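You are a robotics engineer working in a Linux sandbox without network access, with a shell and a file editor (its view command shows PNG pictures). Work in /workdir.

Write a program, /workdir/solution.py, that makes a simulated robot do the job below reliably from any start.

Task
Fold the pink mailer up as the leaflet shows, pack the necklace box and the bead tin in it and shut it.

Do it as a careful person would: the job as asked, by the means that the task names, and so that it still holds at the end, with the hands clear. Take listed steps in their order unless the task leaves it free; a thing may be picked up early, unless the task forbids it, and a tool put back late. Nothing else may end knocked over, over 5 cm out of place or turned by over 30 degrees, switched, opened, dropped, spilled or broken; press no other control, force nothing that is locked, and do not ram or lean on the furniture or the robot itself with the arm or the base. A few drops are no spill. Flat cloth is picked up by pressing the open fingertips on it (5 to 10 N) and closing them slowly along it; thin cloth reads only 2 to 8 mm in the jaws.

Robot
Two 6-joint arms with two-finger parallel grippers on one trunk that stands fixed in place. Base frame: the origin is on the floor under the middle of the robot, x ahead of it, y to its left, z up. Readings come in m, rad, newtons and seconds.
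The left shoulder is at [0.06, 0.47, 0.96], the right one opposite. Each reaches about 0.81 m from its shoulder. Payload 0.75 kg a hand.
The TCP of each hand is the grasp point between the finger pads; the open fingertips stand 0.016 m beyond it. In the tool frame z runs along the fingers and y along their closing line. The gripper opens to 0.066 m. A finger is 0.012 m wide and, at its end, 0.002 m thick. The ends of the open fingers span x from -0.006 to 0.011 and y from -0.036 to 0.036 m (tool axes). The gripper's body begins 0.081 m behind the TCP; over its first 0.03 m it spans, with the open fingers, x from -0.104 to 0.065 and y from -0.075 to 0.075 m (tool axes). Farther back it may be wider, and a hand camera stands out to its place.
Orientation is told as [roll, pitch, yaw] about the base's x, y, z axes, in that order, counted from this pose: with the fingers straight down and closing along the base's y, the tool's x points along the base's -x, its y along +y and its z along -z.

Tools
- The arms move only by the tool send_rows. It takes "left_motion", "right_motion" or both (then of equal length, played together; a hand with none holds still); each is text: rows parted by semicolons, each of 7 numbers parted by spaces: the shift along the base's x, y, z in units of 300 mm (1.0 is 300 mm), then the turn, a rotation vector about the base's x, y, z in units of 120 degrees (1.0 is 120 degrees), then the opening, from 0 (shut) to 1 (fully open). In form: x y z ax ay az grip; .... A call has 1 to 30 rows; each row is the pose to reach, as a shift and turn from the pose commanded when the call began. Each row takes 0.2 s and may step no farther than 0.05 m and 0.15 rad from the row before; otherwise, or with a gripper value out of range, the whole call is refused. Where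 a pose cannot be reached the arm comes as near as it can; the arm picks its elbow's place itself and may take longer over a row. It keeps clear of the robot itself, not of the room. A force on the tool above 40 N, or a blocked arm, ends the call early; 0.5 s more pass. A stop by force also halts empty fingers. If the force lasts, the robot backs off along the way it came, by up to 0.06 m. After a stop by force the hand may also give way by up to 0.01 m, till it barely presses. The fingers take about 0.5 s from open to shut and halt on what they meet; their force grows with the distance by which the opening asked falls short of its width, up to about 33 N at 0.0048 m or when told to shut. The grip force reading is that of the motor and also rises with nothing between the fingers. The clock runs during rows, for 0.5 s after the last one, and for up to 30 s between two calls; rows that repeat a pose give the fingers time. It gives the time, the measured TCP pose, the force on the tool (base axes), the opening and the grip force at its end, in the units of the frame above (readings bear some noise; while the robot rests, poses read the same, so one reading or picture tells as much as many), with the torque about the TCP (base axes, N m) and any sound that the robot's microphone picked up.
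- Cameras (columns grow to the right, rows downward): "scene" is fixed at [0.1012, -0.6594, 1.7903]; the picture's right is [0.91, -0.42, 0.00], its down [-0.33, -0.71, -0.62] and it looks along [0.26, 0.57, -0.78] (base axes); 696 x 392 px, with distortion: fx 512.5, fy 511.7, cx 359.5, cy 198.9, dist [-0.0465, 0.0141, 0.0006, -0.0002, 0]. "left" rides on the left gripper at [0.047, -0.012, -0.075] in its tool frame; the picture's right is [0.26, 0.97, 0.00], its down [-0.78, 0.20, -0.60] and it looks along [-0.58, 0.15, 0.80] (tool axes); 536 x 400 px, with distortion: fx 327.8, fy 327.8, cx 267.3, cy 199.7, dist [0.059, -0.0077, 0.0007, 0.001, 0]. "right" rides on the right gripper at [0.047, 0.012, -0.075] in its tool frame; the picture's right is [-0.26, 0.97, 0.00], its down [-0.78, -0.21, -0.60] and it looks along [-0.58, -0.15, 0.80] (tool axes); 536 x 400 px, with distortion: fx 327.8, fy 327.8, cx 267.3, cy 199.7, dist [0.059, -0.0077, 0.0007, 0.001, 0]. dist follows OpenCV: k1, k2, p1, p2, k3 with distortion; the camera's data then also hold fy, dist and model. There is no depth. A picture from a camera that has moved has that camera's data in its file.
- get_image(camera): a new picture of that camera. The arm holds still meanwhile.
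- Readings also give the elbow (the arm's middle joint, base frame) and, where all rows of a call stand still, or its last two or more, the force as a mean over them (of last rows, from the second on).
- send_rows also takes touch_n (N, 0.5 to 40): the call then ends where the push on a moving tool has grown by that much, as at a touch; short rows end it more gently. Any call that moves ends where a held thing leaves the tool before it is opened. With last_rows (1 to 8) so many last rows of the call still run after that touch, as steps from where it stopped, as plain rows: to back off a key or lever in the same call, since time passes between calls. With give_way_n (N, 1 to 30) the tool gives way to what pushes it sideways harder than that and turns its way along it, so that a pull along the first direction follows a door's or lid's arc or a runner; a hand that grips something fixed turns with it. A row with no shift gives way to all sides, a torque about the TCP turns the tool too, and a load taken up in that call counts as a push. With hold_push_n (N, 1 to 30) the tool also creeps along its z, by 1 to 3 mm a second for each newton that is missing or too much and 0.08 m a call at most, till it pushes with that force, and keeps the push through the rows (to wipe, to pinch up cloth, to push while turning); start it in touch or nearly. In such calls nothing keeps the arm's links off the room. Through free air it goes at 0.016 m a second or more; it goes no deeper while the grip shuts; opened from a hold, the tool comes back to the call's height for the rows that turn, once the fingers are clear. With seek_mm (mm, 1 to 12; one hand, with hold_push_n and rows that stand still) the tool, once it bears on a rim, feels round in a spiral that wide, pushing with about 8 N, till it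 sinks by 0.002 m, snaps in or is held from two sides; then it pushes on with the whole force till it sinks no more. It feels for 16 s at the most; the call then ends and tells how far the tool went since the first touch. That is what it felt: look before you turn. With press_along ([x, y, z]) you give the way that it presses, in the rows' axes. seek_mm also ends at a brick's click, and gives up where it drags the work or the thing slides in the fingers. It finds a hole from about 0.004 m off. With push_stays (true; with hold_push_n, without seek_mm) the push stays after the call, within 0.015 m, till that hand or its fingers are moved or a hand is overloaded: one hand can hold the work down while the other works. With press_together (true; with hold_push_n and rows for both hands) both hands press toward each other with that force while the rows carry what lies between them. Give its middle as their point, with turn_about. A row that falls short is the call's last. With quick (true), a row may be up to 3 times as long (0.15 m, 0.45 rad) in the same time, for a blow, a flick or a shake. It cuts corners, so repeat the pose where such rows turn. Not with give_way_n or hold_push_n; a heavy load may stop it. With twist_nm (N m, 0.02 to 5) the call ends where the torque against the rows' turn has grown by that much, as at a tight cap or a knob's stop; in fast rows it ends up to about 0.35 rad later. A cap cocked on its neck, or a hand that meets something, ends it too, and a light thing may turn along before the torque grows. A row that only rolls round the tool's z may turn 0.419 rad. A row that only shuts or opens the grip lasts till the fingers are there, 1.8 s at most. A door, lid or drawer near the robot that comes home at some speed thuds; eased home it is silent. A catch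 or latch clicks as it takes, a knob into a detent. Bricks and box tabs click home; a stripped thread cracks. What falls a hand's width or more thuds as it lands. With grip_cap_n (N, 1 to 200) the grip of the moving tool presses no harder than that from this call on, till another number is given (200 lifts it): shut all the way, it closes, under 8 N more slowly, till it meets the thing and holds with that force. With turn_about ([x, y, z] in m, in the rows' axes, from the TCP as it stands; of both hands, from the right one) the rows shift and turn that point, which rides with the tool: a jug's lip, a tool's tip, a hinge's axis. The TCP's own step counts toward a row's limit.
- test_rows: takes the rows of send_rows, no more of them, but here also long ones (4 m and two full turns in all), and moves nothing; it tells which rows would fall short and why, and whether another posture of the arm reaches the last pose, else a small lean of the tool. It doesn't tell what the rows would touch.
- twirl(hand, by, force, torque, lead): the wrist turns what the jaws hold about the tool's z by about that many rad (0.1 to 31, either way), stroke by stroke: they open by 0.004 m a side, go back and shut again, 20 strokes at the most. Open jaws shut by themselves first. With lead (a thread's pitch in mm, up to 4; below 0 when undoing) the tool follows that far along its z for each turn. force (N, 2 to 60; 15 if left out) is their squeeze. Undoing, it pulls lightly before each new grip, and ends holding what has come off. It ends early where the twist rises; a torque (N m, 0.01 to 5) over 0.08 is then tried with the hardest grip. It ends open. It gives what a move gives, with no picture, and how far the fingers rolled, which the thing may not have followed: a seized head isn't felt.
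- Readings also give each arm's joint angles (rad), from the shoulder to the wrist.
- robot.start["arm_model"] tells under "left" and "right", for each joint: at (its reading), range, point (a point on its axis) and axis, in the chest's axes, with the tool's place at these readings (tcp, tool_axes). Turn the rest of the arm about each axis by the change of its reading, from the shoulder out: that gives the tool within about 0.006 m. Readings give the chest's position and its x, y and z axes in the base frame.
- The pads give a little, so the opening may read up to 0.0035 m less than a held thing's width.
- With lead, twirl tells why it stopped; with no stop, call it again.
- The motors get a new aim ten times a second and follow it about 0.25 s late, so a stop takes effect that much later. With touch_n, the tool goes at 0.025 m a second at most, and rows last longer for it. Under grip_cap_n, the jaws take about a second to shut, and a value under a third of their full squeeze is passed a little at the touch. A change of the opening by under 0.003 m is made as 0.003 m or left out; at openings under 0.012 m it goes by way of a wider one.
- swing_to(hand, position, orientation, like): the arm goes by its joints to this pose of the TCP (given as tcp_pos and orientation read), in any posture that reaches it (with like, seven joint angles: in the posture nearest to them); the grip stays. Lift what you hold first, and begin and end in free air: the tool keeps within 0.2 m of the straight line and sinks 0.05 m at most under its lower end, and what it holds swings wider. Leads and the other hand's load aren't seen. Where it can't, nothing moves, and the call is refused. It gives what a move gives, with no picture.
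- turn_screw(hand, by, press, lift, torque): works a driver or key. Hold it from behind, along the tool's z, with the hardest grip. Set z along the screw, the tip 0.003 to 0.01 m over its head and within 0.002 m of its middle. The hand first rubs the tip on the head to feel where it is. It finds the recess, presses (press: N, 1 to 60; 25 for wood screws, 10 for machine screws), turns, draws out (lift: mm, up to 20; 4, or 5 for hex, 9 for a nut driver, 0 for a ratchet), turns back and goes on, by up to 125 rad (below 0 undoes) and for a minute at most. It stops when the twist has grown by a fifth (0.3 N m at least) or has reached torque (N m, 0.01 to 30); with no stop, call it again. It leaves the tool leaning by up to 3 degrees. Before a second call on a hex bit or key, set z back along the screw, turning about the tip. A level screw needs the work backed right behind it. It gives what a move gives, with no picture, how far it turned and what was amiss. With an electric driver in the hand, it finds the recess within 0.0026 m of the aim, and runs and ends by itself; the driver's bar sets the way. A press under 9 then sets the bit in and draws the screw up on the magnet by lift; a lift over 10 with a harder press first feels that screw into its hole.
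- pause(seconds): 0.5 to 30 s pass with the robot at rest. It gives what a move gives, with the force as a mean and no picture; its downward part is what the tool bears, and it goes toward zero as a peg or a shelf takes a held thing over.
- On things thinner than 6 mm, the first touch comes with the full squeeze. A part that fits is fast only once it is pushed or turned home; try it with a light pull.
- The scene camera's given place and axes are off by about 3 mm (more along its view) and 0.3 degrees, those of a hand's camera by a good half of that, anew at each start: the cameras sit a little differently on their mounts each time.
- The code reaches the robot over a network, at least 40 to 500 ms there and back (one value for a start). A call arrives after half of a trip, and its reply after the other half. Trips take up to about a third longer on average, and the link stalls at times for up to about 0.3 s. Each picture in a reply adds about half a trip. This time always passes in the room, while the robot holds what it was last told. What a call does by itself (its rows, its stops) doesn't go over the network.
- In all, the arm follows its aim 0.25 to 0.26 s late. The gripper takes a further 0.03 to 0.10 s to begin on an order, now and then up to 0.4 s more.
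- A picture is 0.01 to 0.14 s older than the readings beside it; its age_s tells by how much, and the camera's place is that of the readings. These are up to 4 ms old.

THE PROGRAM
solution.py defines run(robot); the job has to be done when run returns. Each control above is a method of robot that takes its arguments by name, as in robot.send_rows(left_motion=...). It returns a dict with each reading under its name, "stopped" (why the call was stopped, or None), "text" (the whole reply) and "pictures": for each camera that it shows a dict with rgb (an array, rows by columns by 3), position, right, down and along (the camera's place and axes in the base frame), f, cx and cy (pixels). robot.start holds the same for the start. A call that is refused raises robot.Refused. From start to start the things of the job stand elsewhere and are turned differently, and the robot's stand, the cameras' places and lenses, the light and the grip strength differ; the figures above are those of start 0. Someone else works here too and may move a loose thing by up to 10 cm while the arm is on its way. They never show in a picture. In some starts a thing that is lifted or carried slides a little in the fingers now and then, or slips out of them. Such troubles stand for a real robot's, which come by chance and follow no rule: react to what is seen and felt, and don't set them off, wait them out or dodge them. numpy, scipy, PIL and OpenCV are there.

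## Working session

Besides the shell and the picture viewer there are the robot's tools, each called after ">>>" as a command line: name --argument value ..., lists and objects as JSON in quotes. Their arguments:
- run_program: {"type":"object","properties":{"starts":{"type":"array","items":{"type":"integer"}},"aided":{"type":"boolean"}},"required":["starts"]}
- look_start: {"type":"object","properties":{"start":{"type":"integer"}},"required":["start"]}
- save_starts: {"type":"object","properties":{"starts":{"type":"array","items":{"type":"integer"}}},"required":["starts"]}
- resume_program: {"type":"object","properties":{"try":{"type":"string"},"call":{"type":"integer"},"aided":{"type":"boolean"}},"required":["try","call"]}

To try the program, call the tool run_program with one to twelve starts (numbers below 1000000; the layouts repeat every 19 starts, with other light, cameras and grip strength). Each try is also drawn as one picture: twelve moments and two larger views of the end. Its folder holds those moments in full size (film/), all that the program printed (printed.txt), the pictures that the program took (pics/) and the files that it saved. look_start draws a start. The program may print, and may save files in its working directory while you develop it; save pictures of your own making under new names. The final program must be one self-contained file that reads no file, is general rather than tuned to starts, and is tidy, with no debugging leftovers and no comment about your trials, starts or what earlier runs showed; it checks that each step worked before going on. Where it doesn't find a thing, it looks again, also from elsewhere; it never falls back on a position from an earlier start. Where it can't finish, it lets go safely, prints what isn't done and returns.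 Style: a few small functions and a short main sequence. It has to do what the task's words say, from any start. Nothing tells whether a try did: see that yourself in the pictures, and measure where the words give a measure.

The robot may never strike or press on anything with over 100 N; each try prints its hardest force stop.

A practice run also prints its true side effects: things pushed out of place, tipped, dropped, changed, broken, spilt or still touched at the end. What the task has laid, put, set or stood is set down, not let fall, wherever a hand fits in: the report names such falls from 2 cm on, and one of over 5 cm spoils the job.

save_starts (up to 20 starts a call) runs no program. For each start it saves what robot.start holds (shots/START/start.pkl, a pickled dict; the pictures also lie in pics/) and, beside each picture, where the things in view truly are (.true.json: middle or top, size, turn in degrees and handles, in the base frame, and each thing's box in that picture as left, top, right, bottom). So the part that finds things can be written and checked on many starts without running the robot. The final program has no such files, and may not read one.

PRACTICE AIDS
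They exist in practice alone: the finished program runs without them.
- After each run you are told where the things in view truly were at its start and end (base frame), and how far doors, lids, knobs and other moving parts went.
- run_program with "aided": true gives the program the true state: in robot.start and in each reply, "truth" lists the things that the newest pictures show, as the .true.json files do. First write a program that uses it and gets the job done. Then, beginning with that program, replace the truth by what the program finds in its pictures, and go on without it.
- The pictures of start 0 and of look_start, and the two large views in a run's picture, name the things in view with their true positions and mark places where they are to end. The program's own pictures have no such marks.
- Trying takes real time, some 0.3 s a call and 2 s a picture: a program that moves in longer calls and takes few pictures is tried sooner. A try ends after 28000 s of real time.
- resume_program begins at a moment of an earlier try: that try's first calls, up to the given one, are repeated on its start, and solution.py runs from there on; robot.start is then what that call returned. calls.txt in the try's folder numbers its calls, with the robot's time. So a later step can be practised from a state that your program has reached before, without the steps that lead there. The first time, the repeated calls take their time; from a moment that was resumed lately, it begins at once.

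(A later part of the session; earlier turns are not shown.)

```bash
cd /workdir && cat src/p3_sight.py src/p4_bench.py
```

```text
# ------------------------------------------------------------------ seeing
# The mailer's state is one vector: x, y and yaw of its base, then the angle of each crease.

def camera_pose(pic):
    u, _, vt = np.linalg.svd(np.array([pic["right"], pic["down"], pic["along"]]).T)
    return frame(u @ vt, np.array(pic["position"]) * 1e3)


def project(lens, X):
    z = np.maximum(X[..., 2], 1.0)
    x, y = X[..., 0] / z, X[..., 1] / z
    k1, k2, p1, p2, k3 = lens["dist"]
    r2 = np.minimum(x * x + y * y, 2)
    d = 1 + r2 * (k1 + r2 * (k2 + r2 * k3))
    return np.stack([lens["f"] * (x * d + 2 * p1 * x * y + p2 * (r2 + 2 * x * x)) + lens["cx"],
                     lens["fy"] * (y * d + p1 * (r2 + 2 * y * y) + 2 * p2 * x * y) + lens["cy"]], -1)


def sample(image, pixels):
    """The image at these (fractional) pixels; zero beyond its border."""
    grid = pixels.reshape(len(pixels), -1, 2).astype(np.float32)
    return cv2.remap(image, grid, None, cv2.INTER_LINEAR).reshape(pixels.shape[:-1] + image.shape[2:])


def open_sight(arm, lens, camera, gap):
    """An image that is 1 where neither the arm's own fingers nor the other arm stand in the camera's way."""
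    sight = np.ones(lens["rgb"].shape[:2], np.float32)
    fingers = [apply(inv(arm.mount), finger_points(side, gap)) for side in (1, -1)]
    for X in fingers + [apply(inv(camera), P) for P in arm.other.parts()]:
        if (X[:, 2] > 8).any():
            hull = cv2.convexHull(project(lens, X[X[:, 2] > 8]).astype(np.int32))
            cv2.fillConvexPoly(sight, hull, 0)
    return cv2.erode(sight, np.ones((15, 15), np.uint8), borderValue=0)


def edge_model(step=6):
    """Points along the outlines: their panel, their place, the way into the card, and the crease they lie on, if any."""
    rows = []
    for name, outline, solid in [(name, PANELS[name][2], 1) for name in PANELS] + [("base", slot, -1) for slot in SLOTS]:
        P = np.array(outline, np.float32)
        sense = solid * np.sign(cv2.contourArea(P, True))
        for a, b in zip(P, np.roll(P, -1, 0)):
            n, d = int(np.linalg.norm(b - a) / step + 0.3), unit(b - a)
            on = [k for k, crease in enumerate(CREASES) for parent, out, line in [PANELS[crease]]
                  if name in (crease, parent) and np.abs((np.array([a, b]) - line[0]) @ out).max() < 0.5]
            rows += [(list(PANELS).index(name), *(a + (k + 0.5) / n * (b - a)), 0, -sense * d[1], sense * d[0], 0, (on + [-1])[0])
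                     for k in range(n)]
    rows = np.array(rows)
    return rows[:, 0].astype(int), rows[:, 1:4], rows[:, 4:7], rows[:, 7].astype(int)


def panel_map():
    """The flat blank as an image of panel numbers."""
    image = np.full((600, 700), 255, np.uint8)
    for k, (_, _, outline) in enumerate(PANELS.values()):
        cv2.fillPoly(image, [np.rint(np.array(outline) + 300).astype(np.int32)], k)
    return image


EDGE_PANEL, EDGE_AT, EDGE_INWARD, EDGE_CREASE = edge_model()
PANEL_MAP = panel_map()


def panel_poses(state):
    return on_table(*state[:3]) @ np.array(list(panel_frames(dict(zip(CREASES, state[3:]))).values()))


def carried(T, panel, P):
    """Each point moved by the pose of its panel."""
    T = np.take(T, panel, -3)
    return (T[..., :3, :3] * P[:, None]).sum(-1) + T[..., :3, 3]


def edges_in_sight(T, state, lens, sight, grazing=0.1):
    """For panel poses in the camera's frame: panel, place, pixel and outward normal of the edge points that show."""
    eyes = inv(T)[:, :3, 3]
    P = EDGE_AT + np.outer(eyes[EDGE_PANEL, 2] > CARD / 2, CARD * UP)
    ray = eyes[EDGE_PANEL] - P
    ok = (np.abs(ray[:, 2]) > grazing * np.linalg.norm(ray, axis=1)) & ((EDGE_CREASE < 0) | (np.abs(state[3:][EDGE_CREASE]) > 25))
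    X = carried(T, EDGE_PANEL, P)
    pixel = project(lens, X)
    ok &= (X[:, 2] > 30) & (sample(sight, pixel) > 0.99)
    panel, P, inward, pixel = EDGE_PANEL[ok], P[ok], EDGE_INWARD[ok], pixel[ok]
    inside = carried(T, panel, P + 2.5 * inward)
    rays = apply(inv(T), inside) - eyes[:, None]
    share = (CARD / 2 - eyes[:, 2:]) / (rays[..., 2] + 1e-9)
    u, v = np.moveaxis(np.clip(eyes[:, None, :2] + share[..., None] * rays[..., :2] + 300.5, 0, (699, 599)).astype(int), -1, 0)
    ok = ~((share > 0) & (share < 0.997) & (PANEL_MAP[v, u] == np.arange(len(T))[:, None])).any(0)
    normal = (project(lens, carried(T, panel, P + np.cross(inward, UP))) - pixel) @ [[0, 1], [-1, 0]]
    normal *= np.sign(((pixel - project(lens, inside)) * normal).sum(1))[:, None] / (np.linalg.norm(normal, axis=1)[:, None] + 1e-9)
    return panel[ok], P[ok], pixel[ok], normal[ok]


def slopes(nudged, edges, lens):
    """How far each edge point moves along its normal in each of a stack of slightly changed panel poses."""
    panel, P, pixel, normal = edges
    return ((project(lens, carried(nudged, panel, P)) - pixel) * normal).sum(-1).T


class View:
    """A picture from a hand camera, with what is needed to lay models over it."""

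    def __init__(self, arm):
        self.arm, self.lens = arm, arm.robot.get_image(camera=arm.name)["pictures"][arm.name]
        self.q = joints_for(arm.side, camera_pose(self.lens) @ inv(arm.mount))
        self.camera = forward(arm.side, self.q + arm.offset) @ arm.mount
        self.sight = open_sight(arm, self.lens, self.camera, arm.gap)
        self.prepare()

    def prepare(self):
        rgb = cv2.GaussianBlur(self.lens["rgb"].astype(np.float32), (0, 0), 0.7)
        self.logs = np.log(rgb + 14)
        r, g, b = np.moveaxis(self.logs, -1, 0)
        glare = np.clip((262 - rgb[..., 1]) / 90, 0.15, 1)
        blown, lit = np.clip((rgb.min(-1) - 228) / 20, 0, 0.8), np.clip((rgb[..., 0] - 45) / 30, 0, 1)
        self.pink = np.clip(np.minimum(r + b - 2 * g, 2.5 * (r - g)) / glare / 0.3, blown, lit).astype(np.float32)
        self.tones = np.dstack([(r + b - 2 * g) / glare, (r + g + b) / 3]).astype(np.float32)
        self.odds = cv2.resize((2 * self.pink - 1) * self.sight, None, fx=0.25, fy=0.25, interpolation=cv2.INTER_AREA)

    def eye(self, trim, wobble):
        """From the base frame into the camera's, given the arm's trim and this one picture's own error."""
        return inv(forward(self.arm.side, self.q + trim[:6]) @ self.arm.mount @ frame(rot(wobble[3:]), trim[6:] + wobble[:3]))

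    def cover(self, corners):
        """For each set of panel corners in the camera's frame: how much more pink than other they would cover."""
        scores, mask = [], np.zeros(self.odds.shape, np.uint8)
        for pixels in np.rint(project(self.lens, corners) * 4 - 6).astype(np.int32):
            mask[:] = 0
            for a, b in zip(CORNER_SPLIT, CORNER_SPLIT[1:]):
                cv2.fillConvexPoly(mask, pixels[a:b], 1, shift=4)
            scores.append(float((self.odds * mask).sum()))
        return np.array(scores)

    def contrast(self, pixel, normal, along):
        """How much it looks like the card's edge at these distances along the normals."""
        at = pixel[:, None] + normal[:, None] * along[:, None]
        step = normal[:, None] * 1.2
        d = sample(self.tones, at - step) - sample(self.tones, at + step)
        strength = np.hypot(np.maximum(d[..., 0], 0), d[..., 1])
        return strength * sample(self.pink, at - 2.5 * step) * (sample(self.sight, at) > 0.99)

    def edge_offsets(self, edges, span):
        """How far along its normal each edge point finds an edge in the picture, and how clearly."""
        along = np.arange(-span - 1, span + 1.1, 0.5)
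        strength = self.contrast(*edges[2:], along)
        a, b, c = strength[:, :-2], strength[:, 1:-1], strength[:, 2:]
        merit = np.tanh(b / 0.2) * ((b >= a) & (b > c)) * (1 - 0.5 * (along[1:-1] / span) ** 2)
        i, k = np.arange(len(b)), merit.argmax(1)
        a, b, c = a[i, k], b[i, k], c[i, k]
        return along[k + 1] + 0.25 * np.clip((c - a) / (2 * b - a - c + 1e-6), -1, 1), np.clip(merit[i, k], 0, 1) ** 2


CORNERS = [np.insert(cv2.convexHull(np.array(outline, np.float32))[:, 0], 2, CARD / 2, 1) for _, _, outline in PANELS.values()]
CORNER_SPLIT = np.cumsum([0] + [len(c) for c in CORNERS])
CORNER_PANEL, CORNERS = np.repeat(np.arange(len(CORNERS)), np.diff(CORNER_SPLIT)), np.vstack(CORNERS)
STATE = 3 + len(CREASES)
TRIM_SPREAD = np.array([0.02, 0.012, 0.02, 0.05, 0.05, 0.05, 1.5, 1.5, 2.0])  # joint offsets, camera on its mount
WOBBLE_SPREAD = np.array([0.8, 0.8, 0.8, 0.004, 0.004, 0.004])


class Fit:
    """The unknowns of some views: the mailer's state, the trim of both arms, and each picture's wobble."""

    def __init__(self, views, state, spread, trim, trim_cov):
        self.views, self.prior = views, np.r_[state, trim, np.zeros(6 * len(views))]
        self.x = self.prior.copy()
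        self.known = np.diag(np.r_[spread, TRIM_SPREAD, TRIM_SPREAD, np.tile(WOBBLE_SPREAD, len(views))] ** -2.0)
        self.known[STATE:STATE + 18, STATE:STATE + 18] = inv(trim_cov)
        self.cov = inv(self.known)

    def own(self, k):
        """Which unknowns place the camera of view k."""
        return np.r_[STATE + 9 * (self.views[k].arm.side < 0) + np.arange(9), STATE + 18 + 6 * k + np.arange(6)]

    def eye(self, k, x):
        return self.views[k].eye(*np.split(x[self.own(k)], [9]))

    def cover(self, places, which):
        corners = carried(panel_poses(np.r_[0, 0, 0, self.x[3:STATE]]), CORNER_PANEL, CORNERS) - TABLE * UP
        P = apply(np.array([on_table(*place) for place in places]), corners)
        return sum(self.views[k].cover(apply(self.eye(k, self.x), P)) for k in which)

    def best_place(self, which, step, wide=1):
        """Where the mailer best covers the pink of these views, by ever finer search."""
        place = self.x[:3]
        while step > 1.5:
            places = place + lattice([-wide] * 3, [wide] * 3, 2 * wide + 1) * (step, step, step / 3)
            place, step, wide = places[self.cover(places, which).argmax()], step * 0.7, 1
        return place

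    def align_views(self):
        """Puts each camera's yet unknown error into its wobble, so that all views agree on the mailer's place."""
        self.x[:3] = self.best_place(range(len(self.views)), 25, 5)
        for k in range(len(self.views)):
            eye = self.eye(k, self.x)
            D = eye @ on_table(*self.x[:3]) @ inv(on_table(*self.best_place([k], 25, 2))) @ inv(eye)
            self.x[self.own(k)[9:]] = np.r_[D[:3, 3], turn_between(np.eye(4), D)]

    def evidence(self, x, play):
        """How well the pictures bear out each edge point in sight, and how much pink the model covers."""
        poses, found, covered = panel_poses(x), [[]], 0
        for k, view in enumerate(self.views):
            T = self.eye(k, x) @ poses
            _, _, pixel, normal = edges_in_sight(T, x[:STATE], view.lens, view.sight)
            covered += view.cover(carried(T, CORNER_PANEL, CORNERS)[None])[0]
            if len(pixel):
                apart = np.unique((pixel // 7) @ (1, 100), return_index=True)[1]
                found.append(np.tanh(view.contrast(pixel[apart], normal[apart], np.arange(-play, play + 1.0)).max(1) / 0.2))
        return np.concatenate(found), covered

    def merit(self, x):
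        found, covered = self.evidence(x, 3)
        return (found - 0.45).sum() + 0.08 * covered

    def scan(self, which, values):
        """Tries these values for some of the unknowns, and takes one that fits clearly better."""
        options = np.tile(self.x, (len(values) + 1, 1))
        options[1:, which] = values
        far = np.abs(options - self.x).max(1)
        self.x = options[np.argmax([self.merit(x) for x in options] - 3 * np.tanh(far / 15))]

    def settle(self, names):
        """Fits the place, and swings the named creases through their range."""
        self.refine((12, 7, 4))
        for axis in turn(UP, self.x[2])[:2, :2].T:
            self.scan([0, 1], self.x[:2] + np.outer(range(-24, 25, 3), axis))
        for k, name in enumerate(CREASES, 3):
            if name in names and name.endswith("outer"):
                self.scan([k, k + 1, k + 2], lattice((0, 0), (90, 90), 10)[:, [0, 1, 1]])
            if name in names:
                self.scan(k, range(-44 if name.endswith(("ear", "wing")) else 0, 113, 4))
        self.refine((7, 5, 4, 3, 3))

    def search(self, names):
        """Tells whether it finds a good fit, however far the mailer and the named creases are from where they should be."""
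        for far in (False, True):
            self.x = self.prior.copy()
            if far:
                self.x[:3] = self.best_place(range(len(self.views)), 25, 5)
            for _ in range(3):
                before = self.x
                self.settle(names)
                if np.abs(self.x - before).max() < 8:
                    break
            if self.trusted():
                return True
        return False

    def trusted(self):
        found, covered = self.evidence(self.x, 1)
        return len(found) > 70 and found.mean() > 0.6 and covered > 0.85 * sum(view.odds.clip(0).sum() for view in self.views)

    def refine(self, spans):
        """Draws the model's edges onto those of the pictures."""
        steps = np.sqrt(1 / np.diag(self.known)).clip(0, 1) * 0.05
        for span in spans:
            nudged = self.x + np.diag(steps)
            poses, moved = panel_poses(self.x), np.array([panel_poses(x) for x in nudged[:STATE]])
            rows = []
            for k, view in enumerate(self.views):
                eye, own = self.eye(k, self.x), self.own(k)
                edges = edges_in_sight(eye @ poses, self.x[:STATE], view.lens, view.sight)
                if len(edges[0]):
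                    J = np.zeros((len(edges[0]), len(self.x)))
                    J[:, :STATE] = slopes(eye @ moved, edges, view.lens)
                    J[:, own] = slopes(np.array([self.eye(k, nudged[i]) @ poses for i in own]), edges, view.lens)
                    rows.append((J / steps, *view.edge_offsets(edges, span)))
            if not rows:
                return
            J, miss, clear = map(np.concatenate, zip(*rows))
            change = np.zeros(len(self.x))
            for scale in span * np.array([0.8, 0.5, 0.4, 0.4]):
                agree = clear / (1 + ((miss - J @ change) / scale) ** 2) ** 2
                weighted = J.T * agree / (1.5 * scale) ** 2
                self.cov = inv(weighted @ J + self.known)
                change = self.cov @ (weighted @ miss + self.known @ (self.prior - self.x))
            self.x = self.x + change


def rectangle_marks(*sizes):
    """For each side of these rectangles: points on it, each with the direction of its normal."""
    along = np.linspace(-0.42, 0.42, 7)
    return ([[(t * a, s * b / 2, 90) for a, b in sizes for t in along] for s in (1, -1)]
            + [[(s * a / 2, t * b, 0) for a, b in sizes for t in along[::2]] for s in (1, -1)])


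def circle_marks(*radii):
    return [[(*turn(UP, a)[:2, 0] * r, a) for r in radii for a in range(start, start + 90, 15)] for start in range(0, 360, 90)]


# How the top of each thing looks: edges, coloured points, the weights of log r, g and b in that colour, plain points
LOOKS = {
    BOX: (rectangle_marks((95, 50), (87, 42)), lattice((-38, -15), (38, 15), 4), (-6, 0, 6),
          [(x, y) for x in range(-36, 37, 9) for y in (-14, 14)]),
    TIN: (circle_marks(25.5, 20.5), lattice((-12, -12), (12, 12), 4), (-5, 5, 0), []),
    BOARD: (rectangle_marks((188, 128)), lattice((-80, -52), (80, 52), 5), (-4, 0, 4), []),
}


def plan_maps(view, eye, centre, height, half, scale, tint):
    """The picture as from straight above: its edges across each of twelve directions, a colour, and where it is plain."""
    x, y = np.meshgrid(*[np.arange(-half, half + 1) * scale] * 2)
    pixels = project(view.lens, apply(eye, np.dstack([x + centre[0], y + centre[1], 0 * x + TABLE + height])))
    logs = cv2.GaussianBlur(sample(view.logs, pixels), (0, 0), 0.8)
    dy, dx = np.gradient(logs, axis=(0, 1))
    across = np.array([np.linalg.norm(dx * np.cos(a) + dy * np.sin(a), axis=2) for a in np.radians(range(0, 180, 15))])
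    edges = np.tanh(np.maximum(across - 2 * np.roll(across, 6, 0), 0) / 0.1)
    maps = np.r_[edges, [np.clip(logs @ tint, -1, 1), 1 - np.tanh(across.max(0) / 0.15)]]
    return maps.astype(np.float32) * (sample(view.sight, pixels) > 0.99)


def match_thing(view, eye, name, centre, foot, radius):
    """The pose near the centre in which the thing best matches the picture, and how well, from 0 to 1."""
    def mean(points, layers, yaw):
        corners = np.rint(np.array(points)[:, :2] @ turn(UP, yaw)[:2, :2].T / scale).astype(int) + half - n
        return sum(maps[k, y:y + 2 * n + 1, x:x + 2 * n + 1] for (x, y), k in zip(corners, layers)) / len(points)

    def score(yaw):
        edges = np.prod([0.03 + mean(side, [round((a + yaw) / 15) % 12 for _, _, a in side], yaw) for side in sides], 0) ** 0.25
        return edges * (0.3 + 0.7 * mean(coloured, repeated(12), yaw)) * (mean(plain, repeated(13), yaw) if plain else 1)

    sides, coloured, tint, plain = LOOKS[name]
    scale, turns = 3 if name == BOARD else 1, [0] if name == TIN else range(0, 180, 3)
    n, half = int(radius / scale), int((radius + np.hypot(*SIZE[name][:2]) / 2) / scale) + 2
    maps = plan_maps(view, eye, centre, foot + SIZE[name][2], half, scale, tint)
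    scores = np.array([score(yaw) for yaw in turns])
    k, y, x = np.unravel_index(scores.argmax(), scores.shape)
    return on_table(centre[0] + (x - n) * scale, centre[1] + (y - n) * scale, turns[k], foot), scores.max()


# ------------------------------------------------------------------ what the robot knows

class Bench:
    """The two arms, and what is known of the mailer and the things on the table."""

    def __init__(self, robot):
        self.robot, self.random = robot, np.random.default_rng(0)
        self.left, self.right = Arm(robot, "left"), Arm(robot, "right")
        self.left.other, self.right.other = self.right, self.left
        self.arm = {LEFT: self.left, RIGHT: self.right}
        self.lens = robot.start["pictures"]
        self.place, self.fold = np.array([380.0, 200.0, 0.0]), dict.fromkeys(CREASES, 0.0)
        self.things, self.table_span = {}, None
        self.trim, self.trim_cov = np.zeros(18), np.diag(np.tile(TRIM_SPREAD, 2) ** 2)

    @property
    def M(self):
        return on_table(*self.place)

    @property
    def state(self):
        return np.r_[self.place, list(self.fold.values())]

    def panel(self, name, fold=()):
        """The pose of a panel, if these creases had these angles."""
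        return self.M @ panel_frames({**self.fold, **dict(fold)})[name]

    def obstacles(self, arm, skip=(), fold=(), above=-1):
        P = np.vstack([apply(self.M, mailer_points({**self.fold, **dict(fold)}, skip)), *arm.other.parts(),
                       *[thing_points(name, T) for name, T in self.things.items() if name not in skip]])
        return P[P[:, 2] > TABLE + above]

    def travel(self, arm, T, grip=None):
        """Takes a hand through free air to a pose."""
        for _ in range(2):
            way = arm.route(T, self.obstacles(arm))
            if arm.reach((way[0], grip, (0, 0, 0)), *way[1:], step=36, swing=7):
                return
        raise Unfinished(f"the {arm.name} hand cannot get to its work")

    def approach(self, arm, T, grip, back=45):
        self.travel(arm, backed(T, back), grip)
        arm.reach(T)

    def viewpoints(self, arm, target, distance, count=70):
        T = placed(LEANS, target, (5, -0.17 * distance, distance)) @ inv(arm.mount)
        T = T[slack(joints_for(arm.side, T)) > 0.3]
        T = T[clearance(T, self.obstacles(arm)[::2], JAWS) > 40]
        effort = np.linalg.norm(joints_for(arm.side, T) - arm.q_aim, axis=1)
        some = np.argsort(effort + 3 * self.random.random(len(T)))[:count]
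        return T[some], effort[some]

    def best_view(self, arm, names, seen):
        """The pose from which the camera tells most about the mailer's place and these creases, beyond what was seen."""
        def tells(camera):
            edges = edges_in_sight(inv(camera) @ poses, state, lens, open_sight(arm, lens, camera, JAWS), 0.3)
            J = slopes(inv(camera) @ nudged, edges, lens)
            return J.T @ J * 100

        state, lens, poses = self.state, self.lens[arm.name], panel_poses(self.state)
        wanted = [0, 1, 2] + [3 + CREASES.index(name) for name in names]
        nudged = np.array([panel_poses(state + 0.1 * np.eye(len(state))[k]) for k in wanted])
        middles = [apply(self.panel(name), PANEL_POINTS[name].mean(0)) for name in ["base", *names]]
        known, options = sum((tells(view.camera) for view in seen), np.eye(len(wanted))), []
        for distance in (260, 340) if len(seen) < 2 else (320, 400):
            for T, effort in zip(*self.viewpoints(arm, np.mean(middles, 0), distance)):
                camera = T @ arm.mount
                alike = sum(short(np.linalg.norm(camera[:3, 3] - view.camera[:3, 3]), 130) for view in seen)
                options.append((np.log(np.diag(inv(known + tells(camera)))).mean() + 0.12 * effort + alike / 100, T))
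        if not options:
            raise Unfinished(f"the {arm.name} hand cannot get a view of the mailer")
        return min(options, key=lambda option: option[0])[1]

    def look(self, arm, *names, views=2):
        """Measures the mailer's place and creases, above all the named ones, from as many sides as it takes."""
        seen = []
        for count in range(1, 7):
            self.travel(arm, self.best_view(arm, names, seen), 1)
            seen.append(View(arm))
            if count >= views and self.measure(seen[-3:], names if count < 4 else CREASES):
                return
        raise Unfinished("the mailer is not seen clearly")

    def fit(self, views, names=()):
        spread = np.r_[60, 60, 20, [20 if name in names else 3 if any(self.fold.values()) else 0.1 for name in CREASES]]
        return Fit(views, self.state, spread, self.trim, self.trim_cov)

    def measure(self, views, names):
        """Tells whether the views make the mailer's state sure. A surprise has to be borne out by one more."""
        fit, before = self.fit(views, names), self.state
        if not fit.search(names):
            return False
        self.adopt(fit)
        return (np.abs(self.state - before) < np.r_[30, 30, 10, [18] * len(CREASES)]).all()

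    def calibrate(self, views):
        """Fits the flat blank while the arms' trims are still unknown, and tells whether that worked."""
        fit = self.fit(views)
        fit.align_views()
        fit.refine((20, 14, 10, 7, 5, 4, 3, 3))
        if fit.trusted():
            self.adopt(fit)
        return fit.trusted()

    def adopt(self, fit):
        self.place, self.fold = fit.x[:3], dict(zip(CREASES, fit.x[3:]))
        self.set_trim(fit.x[STATE:STATE + 18], fit.cov[STATE:STATE + 18, STATE:STATE + 18])

    def set_trim(self, trim, cov):
        self.trim, self.trim_cov = trim, cov + np.diag(np.tile(TRIM_SPREAD, 2) / 60) ** 2
        self.left.set_offset(trim[:6])
        self.right.set_offset(trim[9:15])

    def touched(self, arm, height):
        """Corrects the arm's trim by a touch, at which its contact point is known to be this high."""
        h, miss = np.zeros(18), TABLE + height - arm.tip()[2]
        h[9 * (arm.side < 0):][:6] = arm.jacobian(arm.q + arm.offset)[:, 2]
        if abs(miss) < 5:
            gain = self.trim_cov @ h / (h @ self.trim_cov @ h + 0.7 ** 2)
            self.set_trim(self.trim + gain * miss, self.trim_cov - np.outer(gain, h @ self.trim_cov))

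    def ground(self, xy):
        """The height of what lies on the table at this place."""
        for T, size in [(self.M, (123, 190, CARD)), *[(self.things[k], SIZE[k]) for k in self.things if k == BOARD]]:
            if (np.abs(apply(inv(T), (*xy, TABLE))[:2]) < np.array(size[:2]) / 2).all():
                return size[2]
        return 0

    def notice(self, view, name, centre, radius):
        """Tells whether the view shows the thing near that centre, and notes its pose."""
        eye, T = view.eye(self.trim[9:], np.zeros(6)), frame(p=(*centre, 0))
        for radius in (radius, 12):
            T, score = match_thing(view, eye, name, T[:2, 3], 0 if name == BOARD else self.ground(T[:2, 3]), radius)
        if score > 0.38:
            self.things[name] = T
        return score > 0.38

    def find(self, name, *centres):
        """Looks for a thing round these places with the right hand's camera, from ever other sides."""
        arm = self.right
        for attempt, centre in product(range(4), centres):
            T, effort = self.viewpoints(arm, (*centre, TABLE + 25), 330 if name == BOARD or attempt % 2 else 260, 300)
            if len(T):
                steep = (T @ arm.mount)[:, 2, 2]
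                self.travel(arm, T[(effort + 12 * steep + 2 * attempt * self.random.random(len(T))).argmin()], 1)
                if self.notice(View(arm), name, centre, 200 if name == BOARD else 150):
                    return
        raise Unfinished(f"the {name} is not to be seen")

    def where(self, name):
        return self.things[name][:2, 3]


def step_aside(w, arm):
    arm.contact = TIP
    w.travel(arm, frame(lean(-50 * arm.side, 15), (300, 100 + 330 * arm.side, 960)), 1)


def views_all_round(w):
    """Pictures of the blank from both hands, in postures that differ widely."""
    views = []
    for arm in (w.left, w.right):
        if views:
            step_aside(w, arm.other)
        for azimuth, tilt, roll in ((0, 5, 0), (-90, 30, 90), (-90, 30, -90), (-90, 35, 0), (-30, 25, 180)):
            T = w.viewpoints(arm, apply(w.M, (30, 60 * arm.side, 0)), 290, None)[0]
            wish = lean(azimuth * arm.side, tilt, roll)
            w.travel(arm, T[np.einsum("nij,ij->n", T[:, :3, :3], wish).argmax()], 1)
            views.append(View(arm))
    return views


def survey(w):
    """Finds the blank, learns from it where the hands truly are, and finds the board with the things to pack."""
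    for x, y in ((330, 220), (360, 150), (360, 300), (400, 220)):
        w.right.swing_to(frame(lean(40, 10), (310, -200, 1030)))
        w.left.swing_to(frame(lean(0, -15), (x, y, 1030)))
        if w.calibrate([View(w.left)]) and w.calibrate(views_all_round(w)):
            break
    else:
        raise Unfinished("the blank is not to be seen")
    reach = apply(w.M, mailer_points(w.fold))[:, 0]
    w.table_span = reach.min() + 15, reach.max() + 10
    w.find(BOARD, (380, -200), (450, -50), (350, -350))
    w.find(BOARD, w.where(BOARD))
```

```bash
cd /workdir && sed -n 1,330p src/p5_work.py
```

```text
# ------------------------------------------------------------------ choosing how to move

def poses_of(way):
    return np.array([point[0] if isinstance(point, tuple) else point for point in way])


def way_cost(arm, way, points, gap=0):
    T = poses_of(way)
    return strain(arm.side, T, points, gap).max() + 10 * (np.diff(joints_for(arm.side, T), axis=0) ** 2).sum()


def easiest(arm, make_way, options, points, gap=0, dislike=lambda *option: 0):
    """The option whose way suits the arm best and keeps clear of the points."""
    return min(options, key=lambda option: way_cost(arm, make_way(*option), points, gap) + dislike(*option))


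def cheapest_chain(side, options, costs):
    """One pose out of each set, such that their costs and the joints' travel add up to least."""
    keep = [np.argsort(c)[:250] for c in costs]
    Q = [joints_for(side, T[k]) for T, k in zip(options, keep)]
    total, before = costs[0][keep[0]], []
    for a, b, c, k in zip(Q, Q[1:], costs[1:], keep[1:]):
        D = total[:, None] + 10 * ((a[:, None] - b) ** 2).sum(-1)
        before.append(D.argmin(0))
        total = D.min(0) + c[k]
    pick = [total.argmin()]
    for b in before[::-1]:
        pick.insert(0, b[pick[0]])
    return [T[k[i]] for T, k, i in zip(options, keep, pick)]


def astride(side, tilt, forwards, flip):
    """Fingers that close across a side wall, pointing inwards by tilt and towards the lid by forwards."""
    return turn(ACROSS, -forwards) @ lean(-90 * side, tilt, 90 * flip)


def on_card(panel, at, towards, flip):
    """The tool pose that has a panel between the fingertips, which lie at `at` and point along `towards` on the blank."""
    z, y = unit([*towards, 0]), -flip * UP
    return panel @ placed(np.array([np.cross(y, z), y, z]).T, (*at, CARD / 2), TIP)


def slant(degrees, end, side):
    """The direction on the blank in from one side, slanting in from one end."""
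    return -np.array([end * np.sin(np.radians(degrees)), side * np.cos(np.radians(degrees))])


def repeat(what, done, act, tries=4):
    """Acts until it is seen to be done."""
    for attempt in range(tries):
        if done():
            return
        act(attempt)
    if not done():
        raise Unfinished(what)


# ------------------------------------------------------------------ holding and moving the mailer

def has_room(w, place, outline, margin=15):
    """Whether the mailer would lie on the table there, well clear of the board."""
    P, (near, far) = apply(on_table(*place), outline), w.table_span
    to_board = (np.abs(apply(inv(w.things[BOARD]), P)) - np.array(SIZE[BOARD]) / 2)[:, :2].max(1).min()
    return to_board > margin and place[0] > near and P[:, 0].max() < far + 15 - margin


def footprint(w, reach_out=0):
    P = mailer_points(w.fold)
    P = P[P[:, 2] < 45][::2]
    return np.vstack([P, P[P[:, 1] < P[:, 1].min() + 5] - reach_out * ACROSS])


def free_place(w, wish, reach_out=0):
    """The place nearest the wish where the mailer has room, and as much more as a finger needs on its right."""
    outline = footprint(w, reach_out)
    for offset in sorted(product(range(-30, 61, 10), range(0, 240, 10), range(-12, 13, 4)),
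                         key=lambda d: np.abs(d) @ (1, 1, 5) + 2 * short(d[0], 0)):
        if has_room(w, np.add(wish, offset), outline):
            return np.add(wish, offset).astype(float)
    raise Unfinished("there is no room for the mailer")


def lies_at(w, place):
    return (np.abs(w.place - place) < (13, 30, 4)).all() and has_room(w, w.place, footprint(w), 4)


def press_on(w, arm, T, grip, force):
    """Sets the fingertips on the flat card and presses it to the table."""
    arm.contact = TIP
    w.travel(arm, shifted(T, 35 * UP), grip)
    arm.reach(shifted(T, 10 * UP), within=2)
    arm.go(shifted(T, -1 * UP), step=3)
    arm.bear(force)
    w.touched(arm, CARD + 5 * abs(T[2, 0]))


def hold_flat(w, u):
    def way(azimuth, tilt):
        return [w.M @ placed(lean(azimuth, tilt), (u, -200, z), TIP) for z in (0, 35)]

    option = easiest(w.right, way, product((75, 90, 105), (30, 36)), w.obstacles(w.right, above=15), JAWS)
    press_on(w, w.right, way(*option)[0], 0.9, 18)


def strokes(w, at, pulls):
    """Drawn along by one point, the mailer swings in behind it like a trailer. Gives where each straight pull leaves it."""
    P = mailer_points(w.fold)
    centre = P.mean(0) * (1, 1, 0)
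    spread = np.linalg.norm(P[P[:, 2] < 10] - centre, axis=1).mean()
    (cx, cy, _), (x, y, _) = apply(w.M, [centre, (*at, 0)])
    drawbar, pulls = complex(x - cx, y - cy), pulls @ (1, 1j)
    before = np.angle(drawbar * pulls.conj())
    after = 2 * np.arctan(np.tan(before / 2) * np.exp(-np.abs(pulls * drawbar) / (spread ** 2 + abs(drawbar) ** 2)))
    yaw = w.place[2] + np.degrees(after - before)
    origin = complex(x, y) + pulls - complex(*at) * np.exp(1j * np.radians(yaw))
    return np.c_[origin.real, origin.imag, yaw], np.abs(np.sin(after) / (np.sin(before) + 1e-9))


def best_stroke(w, place):
    """Where to set the left fingertips, and where to draw them, to bring the mailer nearest a place."""
    arm, outline, points, options = w.left, footprint(w), w.obstacles(w.left, above=15), []
    spots = list(product((-40, -15, 10, 35), (-70, -35, 0, 35, 70, 130, 205)))
    if w.fold["back"] < 10:
        spots += product((60, 85, 150, 200), (-60, 0, 60))
    pulls = lattice((-240, -240), (240, 240), 60)
    for at in spots:
        ends, unsteady = strokes(w, at, pulls)
        cost = np.abs(ends - place) @ (1, 0.5, 8) + 8 * unsteady
        for k in [k for k in np.argsort(cost)[:40] if has_room(w, ends[k], outline)][:1]:
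            for azimuth, tilt in ((-90, 20), (-60, 20), (-75, 32)):
                A = w.M @ placed(lean(azimuth, tilt), (*at, 0), TIP)
                B = on_table(*ends[k]) @ inv(w.M) @ A
                options.append((cost[k] + strain(LEFT, A, points) + strain(LEFT, B, STAND_EDGE), A, B, ends[k]))
    if not options:
        raise Unfinished("there is no room to move the mailer")
    return min(options, key=lambda option: option[0])[1:]


def drag(w, wish):
    """Slides the blank to a place with the left hand's fingertips."""
    def slide(_):
        start, end, result = best_stroke(w, place)
        press_on(w, arm, start, 0, 11)
        arm.go((arm.aim, None, 4 * unit(end[:3, 3] - start[:3, 3]) - 11 * UP), end @ inv(start) @ arm.aim, step=8)
        arm.go((shifted(arm.aim, 8 * UP), None, (0, 0, 0)), shifted(arm.aim, 50 * UP))
        w.place = result
        w.look(arm, views=1)

    arm, place = w.left, free_place(w, wish)
    repeat("the blank is not moved to its work place", lambda: lies_at(w, place), slide, 6)


def pinch_wall(w, side, height, folds=({},), places=()):
    """Holds the mailer by a finished side wall, with room for the folds and places that are to come."""
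    def way(u, forwards, flip):
        T = w.M @ placed(astride(side, 0, forwards, flip), (u, 95 * side, height), TIP)
        return [shifted(T, (85 - height) * UP), T]

    def dislike(u, forwards, flip):
        held = inv(w.M) @ way(u, forwards, flip)[1]
        return forwards / 30 + sum(strain(side, on_table(*place) @ held, STAND_EDGE) for place in places)

    def pinch(attempt):
        if attempt:
            arm.let_go(0.45)
            w.look(arm)
        own = [part(kind, side) for kind in ("outer", "top", "inner", "front_ear", "back_ear")]
        points = np.vstack([w.obstacles(arm, own, fold, 25) for fold in folds])
        options = product((5, -5, -15, -25), (16, 20, 24, 32, 40, 50, 58), (1, -1))
        above, low = way(*easiest(arm, way, options, points, 30, dislike))
        w.travel(arm, above, 0.45)
        arm.reach(low, step=12)
        arm.set_grip(0)
        arm.bear(8)

    arm = w.arm[side]
    arm.contact = TIP
    repeat("the side wall is not gripped", lambda: arm.push.any() and 6 < arm.gap < 12, pinch)


def carry(w, place):
    """Slides the mailer to a place with the left hand, which holds it by its wall."""
    step_aside(w, w.right)
    arm, start = w.left, w.place
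    held = inv(w.M) @ arm.aim
    arm.go((arm.aim, None, (0, 0, 0)))
    arm.reach(*[on_table(*p) @ held for p in np.linspace(start, place, 9)[1:]], step=12, swing=3)
    arm.bear(6)
    w.place = place.astype(float)


# ------------------------------------------------------------------ front and back walls

def edge_height(w, name, edge):
    return apply(panel_frames(w.fold)[name], (*edge, 0))[2]


def pry(w, arm, name, edge, lifted):
    """Lifts a flat panel with one fingertip against its edge: a little by friction, then ever more from underneath."""
    def tip_at(p, tilt, flip):
        return w.M @ placed(astride(side, tilt, 0, flip), p, fingertip(flip))

    def lifting(share, tilt, flip):
        F = panel_frames({k: share * angle for k, angle in lifted.items()})[name]
        return tip_at(apply(F, edge) + floor * UP, tilt, flip), None, -6 * (w.M @ F)[:3, :3] @ out

    out, edge, floor = np.array([*PANELS[name][1], 0]), np.array([*edge, 0]), 0
    side = out[1]
    flip, = easiest(arm, lambda flip: [lifting(0, 10, flip), lifting(1, 20, flip)], [(1,), (-1,)], w.obstacles(arm, lifted, above=5), JAWS)
    arm.contact = fingertip(flip)
    w.travel(arm, tip_at(edge + 8 * out + 35 * UP, 10, flip), 1)
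    for peak, tilt in ((0.13, 10), (0.5, 10), (1, 20)):
        arm.reach((tip_at(edge + 8 * out + 8 * UP, tilt, flip), None, (0, 0, 0)), within=1.5, step=5)
        arm.go(tip_at(edge + 6 * out - 3 * UP, tilt, flip), step=3)
        floor = arm.tip()[2] - TABLE
        flat, _, push = lifting(0, tilt, flip)
        arm.go((shifted(flat, -3 * UP), None, push), step=2)
        arm.go(shifted(flat, 4 * UP), step=0.5)
        arc = [lifting(share, tilt, flip) for share in np.linspace(0.1, peak, 5)]
        arm.go(*arc, step=3)
        arm.wait(3)
        arm.go(*arc[::-1], shifted(flat, 4 * UP), step=3)
    arm.go((tip_at(edge + 20 * out + 8 * UP, 20, flip), None, (0, 0, 0)), step=8)
    w.fold.update({k: 0.6 * short(12, angle) for k, angle in lifted.items()})
    w.look(arm, *lifted, views=1)


def grip_from_under(w, arm, name, edge, handle, flip):
    """Slides the lower fingertip under a lifted edge and closes the jaws at the handle pose."""
    def way(swivel):
        R = turn(UP, swivel) @ (inv(w.M) @ handle())[:3, :3]
        return [w.M @ placed(R, (edge[0], edge[1] + side * v, z), fingertip(flip)) for v, z in ((14, 30), (10, 4), (-14, 4))]

    side = np.sign(edge[1])
    outside, near, under = way(*easiest(arm, way, product((0, -9, 9, -18, 18)), w.obstacles(arm, [name], above=5), JAWS,
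                                        lambda swivel: abs(swivel) / 6))
    arm.contact = fingertip(flip)
    w.travel(arm, outside, 1)
    arm.reach(near)
    arm.go(under, step=5)
    arm.contact = TIP
    arm.go((handle(), 0.15), step=4)


def raise_end_wall(w, end):
    """Folds the front or back wall far over by its left ear, so that it springs back to upright."""
    def handle(wall_angle=0, ear_angle=45):
        return on_card(w.panel(ear, {wall: wall_angle, ear: ear_angle}), (102 * end, 126), slant(35, end, LEFT), -end)

    def fold_over(attempt):
        if w.fold[wall] < 15:
            repeat(f"the {wall} wall's ear is not lifted", lambda: w.fold[ear] > 9,
                   lambda _: pry(w, arm, ear, (82 * end, 152), {ear: 42}), 4)
            grip_from_under(w, arm, ear, (98 * end, 152), handle, -end)
        else:
            w.approach(arm, handle(w.fold[wall], w.fold[ear]), 0.6)
        arm.set_grip(0)
        if arm.gap > 1:
            swing = [(25, 30), (50, 17), (75, 3), (100, -8), (120, -15), (138, -30)]
            for angles in [a for a in swing if a[0] > w.fold[wall]]:
                arm.go(handle(*angles), step=10)
                arm.learn_lag()
            arm.go((handle(146, -42), None, -6 * UP), (handle(152, -52), None, -10 * UP), (handle(156, -56), None, -14 * UP), step=2)
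            arm.wait(14)
            arm.go((handle(138, -30), None, (0, 0, 0)), handle(115, -10), handle(96, 0), handle(94, 30), step=10)
            w.fold.update({wall: 88, ear: 0, ear_of(end, RIGHT): -12})
        arm.let_go(0.7, 60)
        w.look(arm, wall, ear, ear_of(end, RIGHT))

    arm, wall, ear = w.left, WALL[end], ear_of(end, LEFT)
    repeat(f"the {wall} wall is not raised", lambda: w.fold[wall] > 72, fold_over, 3)


def sweep_ear(w, end, side):
    """Draws an ear that has sprung outwards over the flat side wall: one finger holds that down, the other closes."""
    arm, ear = w.arm[side], ear_of(end, side)
    R = max((lean(-90 * side, 40, roll) for roll in (6, -6)), key=lambda R: R[0, 1] * R[2, 1] * end)
    anchor = -np.sign(R[0, 1]) * end
    u = max(15, end * apply(panel_frames(w.fold)[ear], (106 * end, 152 * side, 0))[0] - 56) * end
    arm.contact = fingertip(anchor)
    way = [w.M @ placed(R, (u, v * side, z), arm.contact) for v, z in ((180, 35), (165, 20), (132, 12), (132, 1))]
    w.travel(arm, way[0], 1)
    arm.reach(way[1])
    arm.go(way[2], step=10)
    arm.go(way[3], step=3)
    arm.bear(5)
    arm.go(*[(arm.aim @ frame(p=anchor * JAWS / 2 * (1 - grip) * ACROSS), grip) for grip in np.linspace(0.91, 0.27, 8)])
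    arm.go((shifted(arm.aim, 8 * UP), 0.5, (0, 0, 0)), shifted(arm.aim, 40 * side * w.M[:3, 1] + 60 * UP))
    w.fold[ear] = 10.0
    w.look(arm, ear, WALL[end], views=1)


def ear_way(w, arm, end, side, angles):
    """Poses in which the shut fingertips push on the ear's outer face: low at first, lest the wall tips in and jams it."""
    ear, options, costs = ear_of(end, side), [], []
    face = panel_points(ear, 5, 0)
    behind_lid = [apply(w.panel(name), PANEL_POINTS[name][::3] - depth * UP) for name in ("lid", part("wing", side)) for depth in (40, 90)]
    points = np.vstack([w.obstacles(arm, [ear], above=20), *behind_lid])
    for angle in angles:
        E, R = w.panel(ear, {ear: angle}), w.M[:3, :3] @ LEANS
        normal, u, v = E[:3, 2], np.interp(angle, (20, 95), (80, 101)), np.interp(angle, (60, 100), (140, 136))
        T = placed(R[R[:, :, 2] @ normal > -0.1], apply(E, (u * end, v * side, 0)), TIP)
        T = T[np.argsort(-slack(joints_for(arm.side, T)))[:700]]
        for _ in range(6):
            T[:, :3, 3] -= np.outer(short(finger_room(T, apply(E, face[face[:, 0] * end > u - 9])), 1), normal)
        options.append(T)
        costs.append(strain(arm.side, T, points) + 2 * (1 - T[:, :3, 2] @ normal))
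    return cheapest_chain(arm.side, options, costs)


def fold_ear(w, end, side):
    """Pushes an ear far in, so that it springs back to stand along the side."""
    def push(attempt):
        repeat(f"the {ear} is not drawn in", lambda: w.fold[ear] > 0, lambda _: sweep_ear(w, end, side))
        arm.contact = TIP
        way = ear_way(w, arm, end, side, np.linspace(w.fold[ear] - 16, 157 + 4 * attempt, 9))
        w.approach(arm, way[0], 0)
        arm.go(*way[1:5], step=8)
        arm.learn_lag()
        arm.go(*way[5:], step=8)
        arm.wait(12)
        arm.go(*way[-2:2:-1], backed(way[3], 50), step=10)
        w.fold[ear] = 86.0
        w.look(arm, ear, WALL[end])

    arm, ear = w.arm[side], ear_of(end, side)
    repeat(f"the {ear} is not folded in", lambda: w.fold[ear] > 82, push)
```

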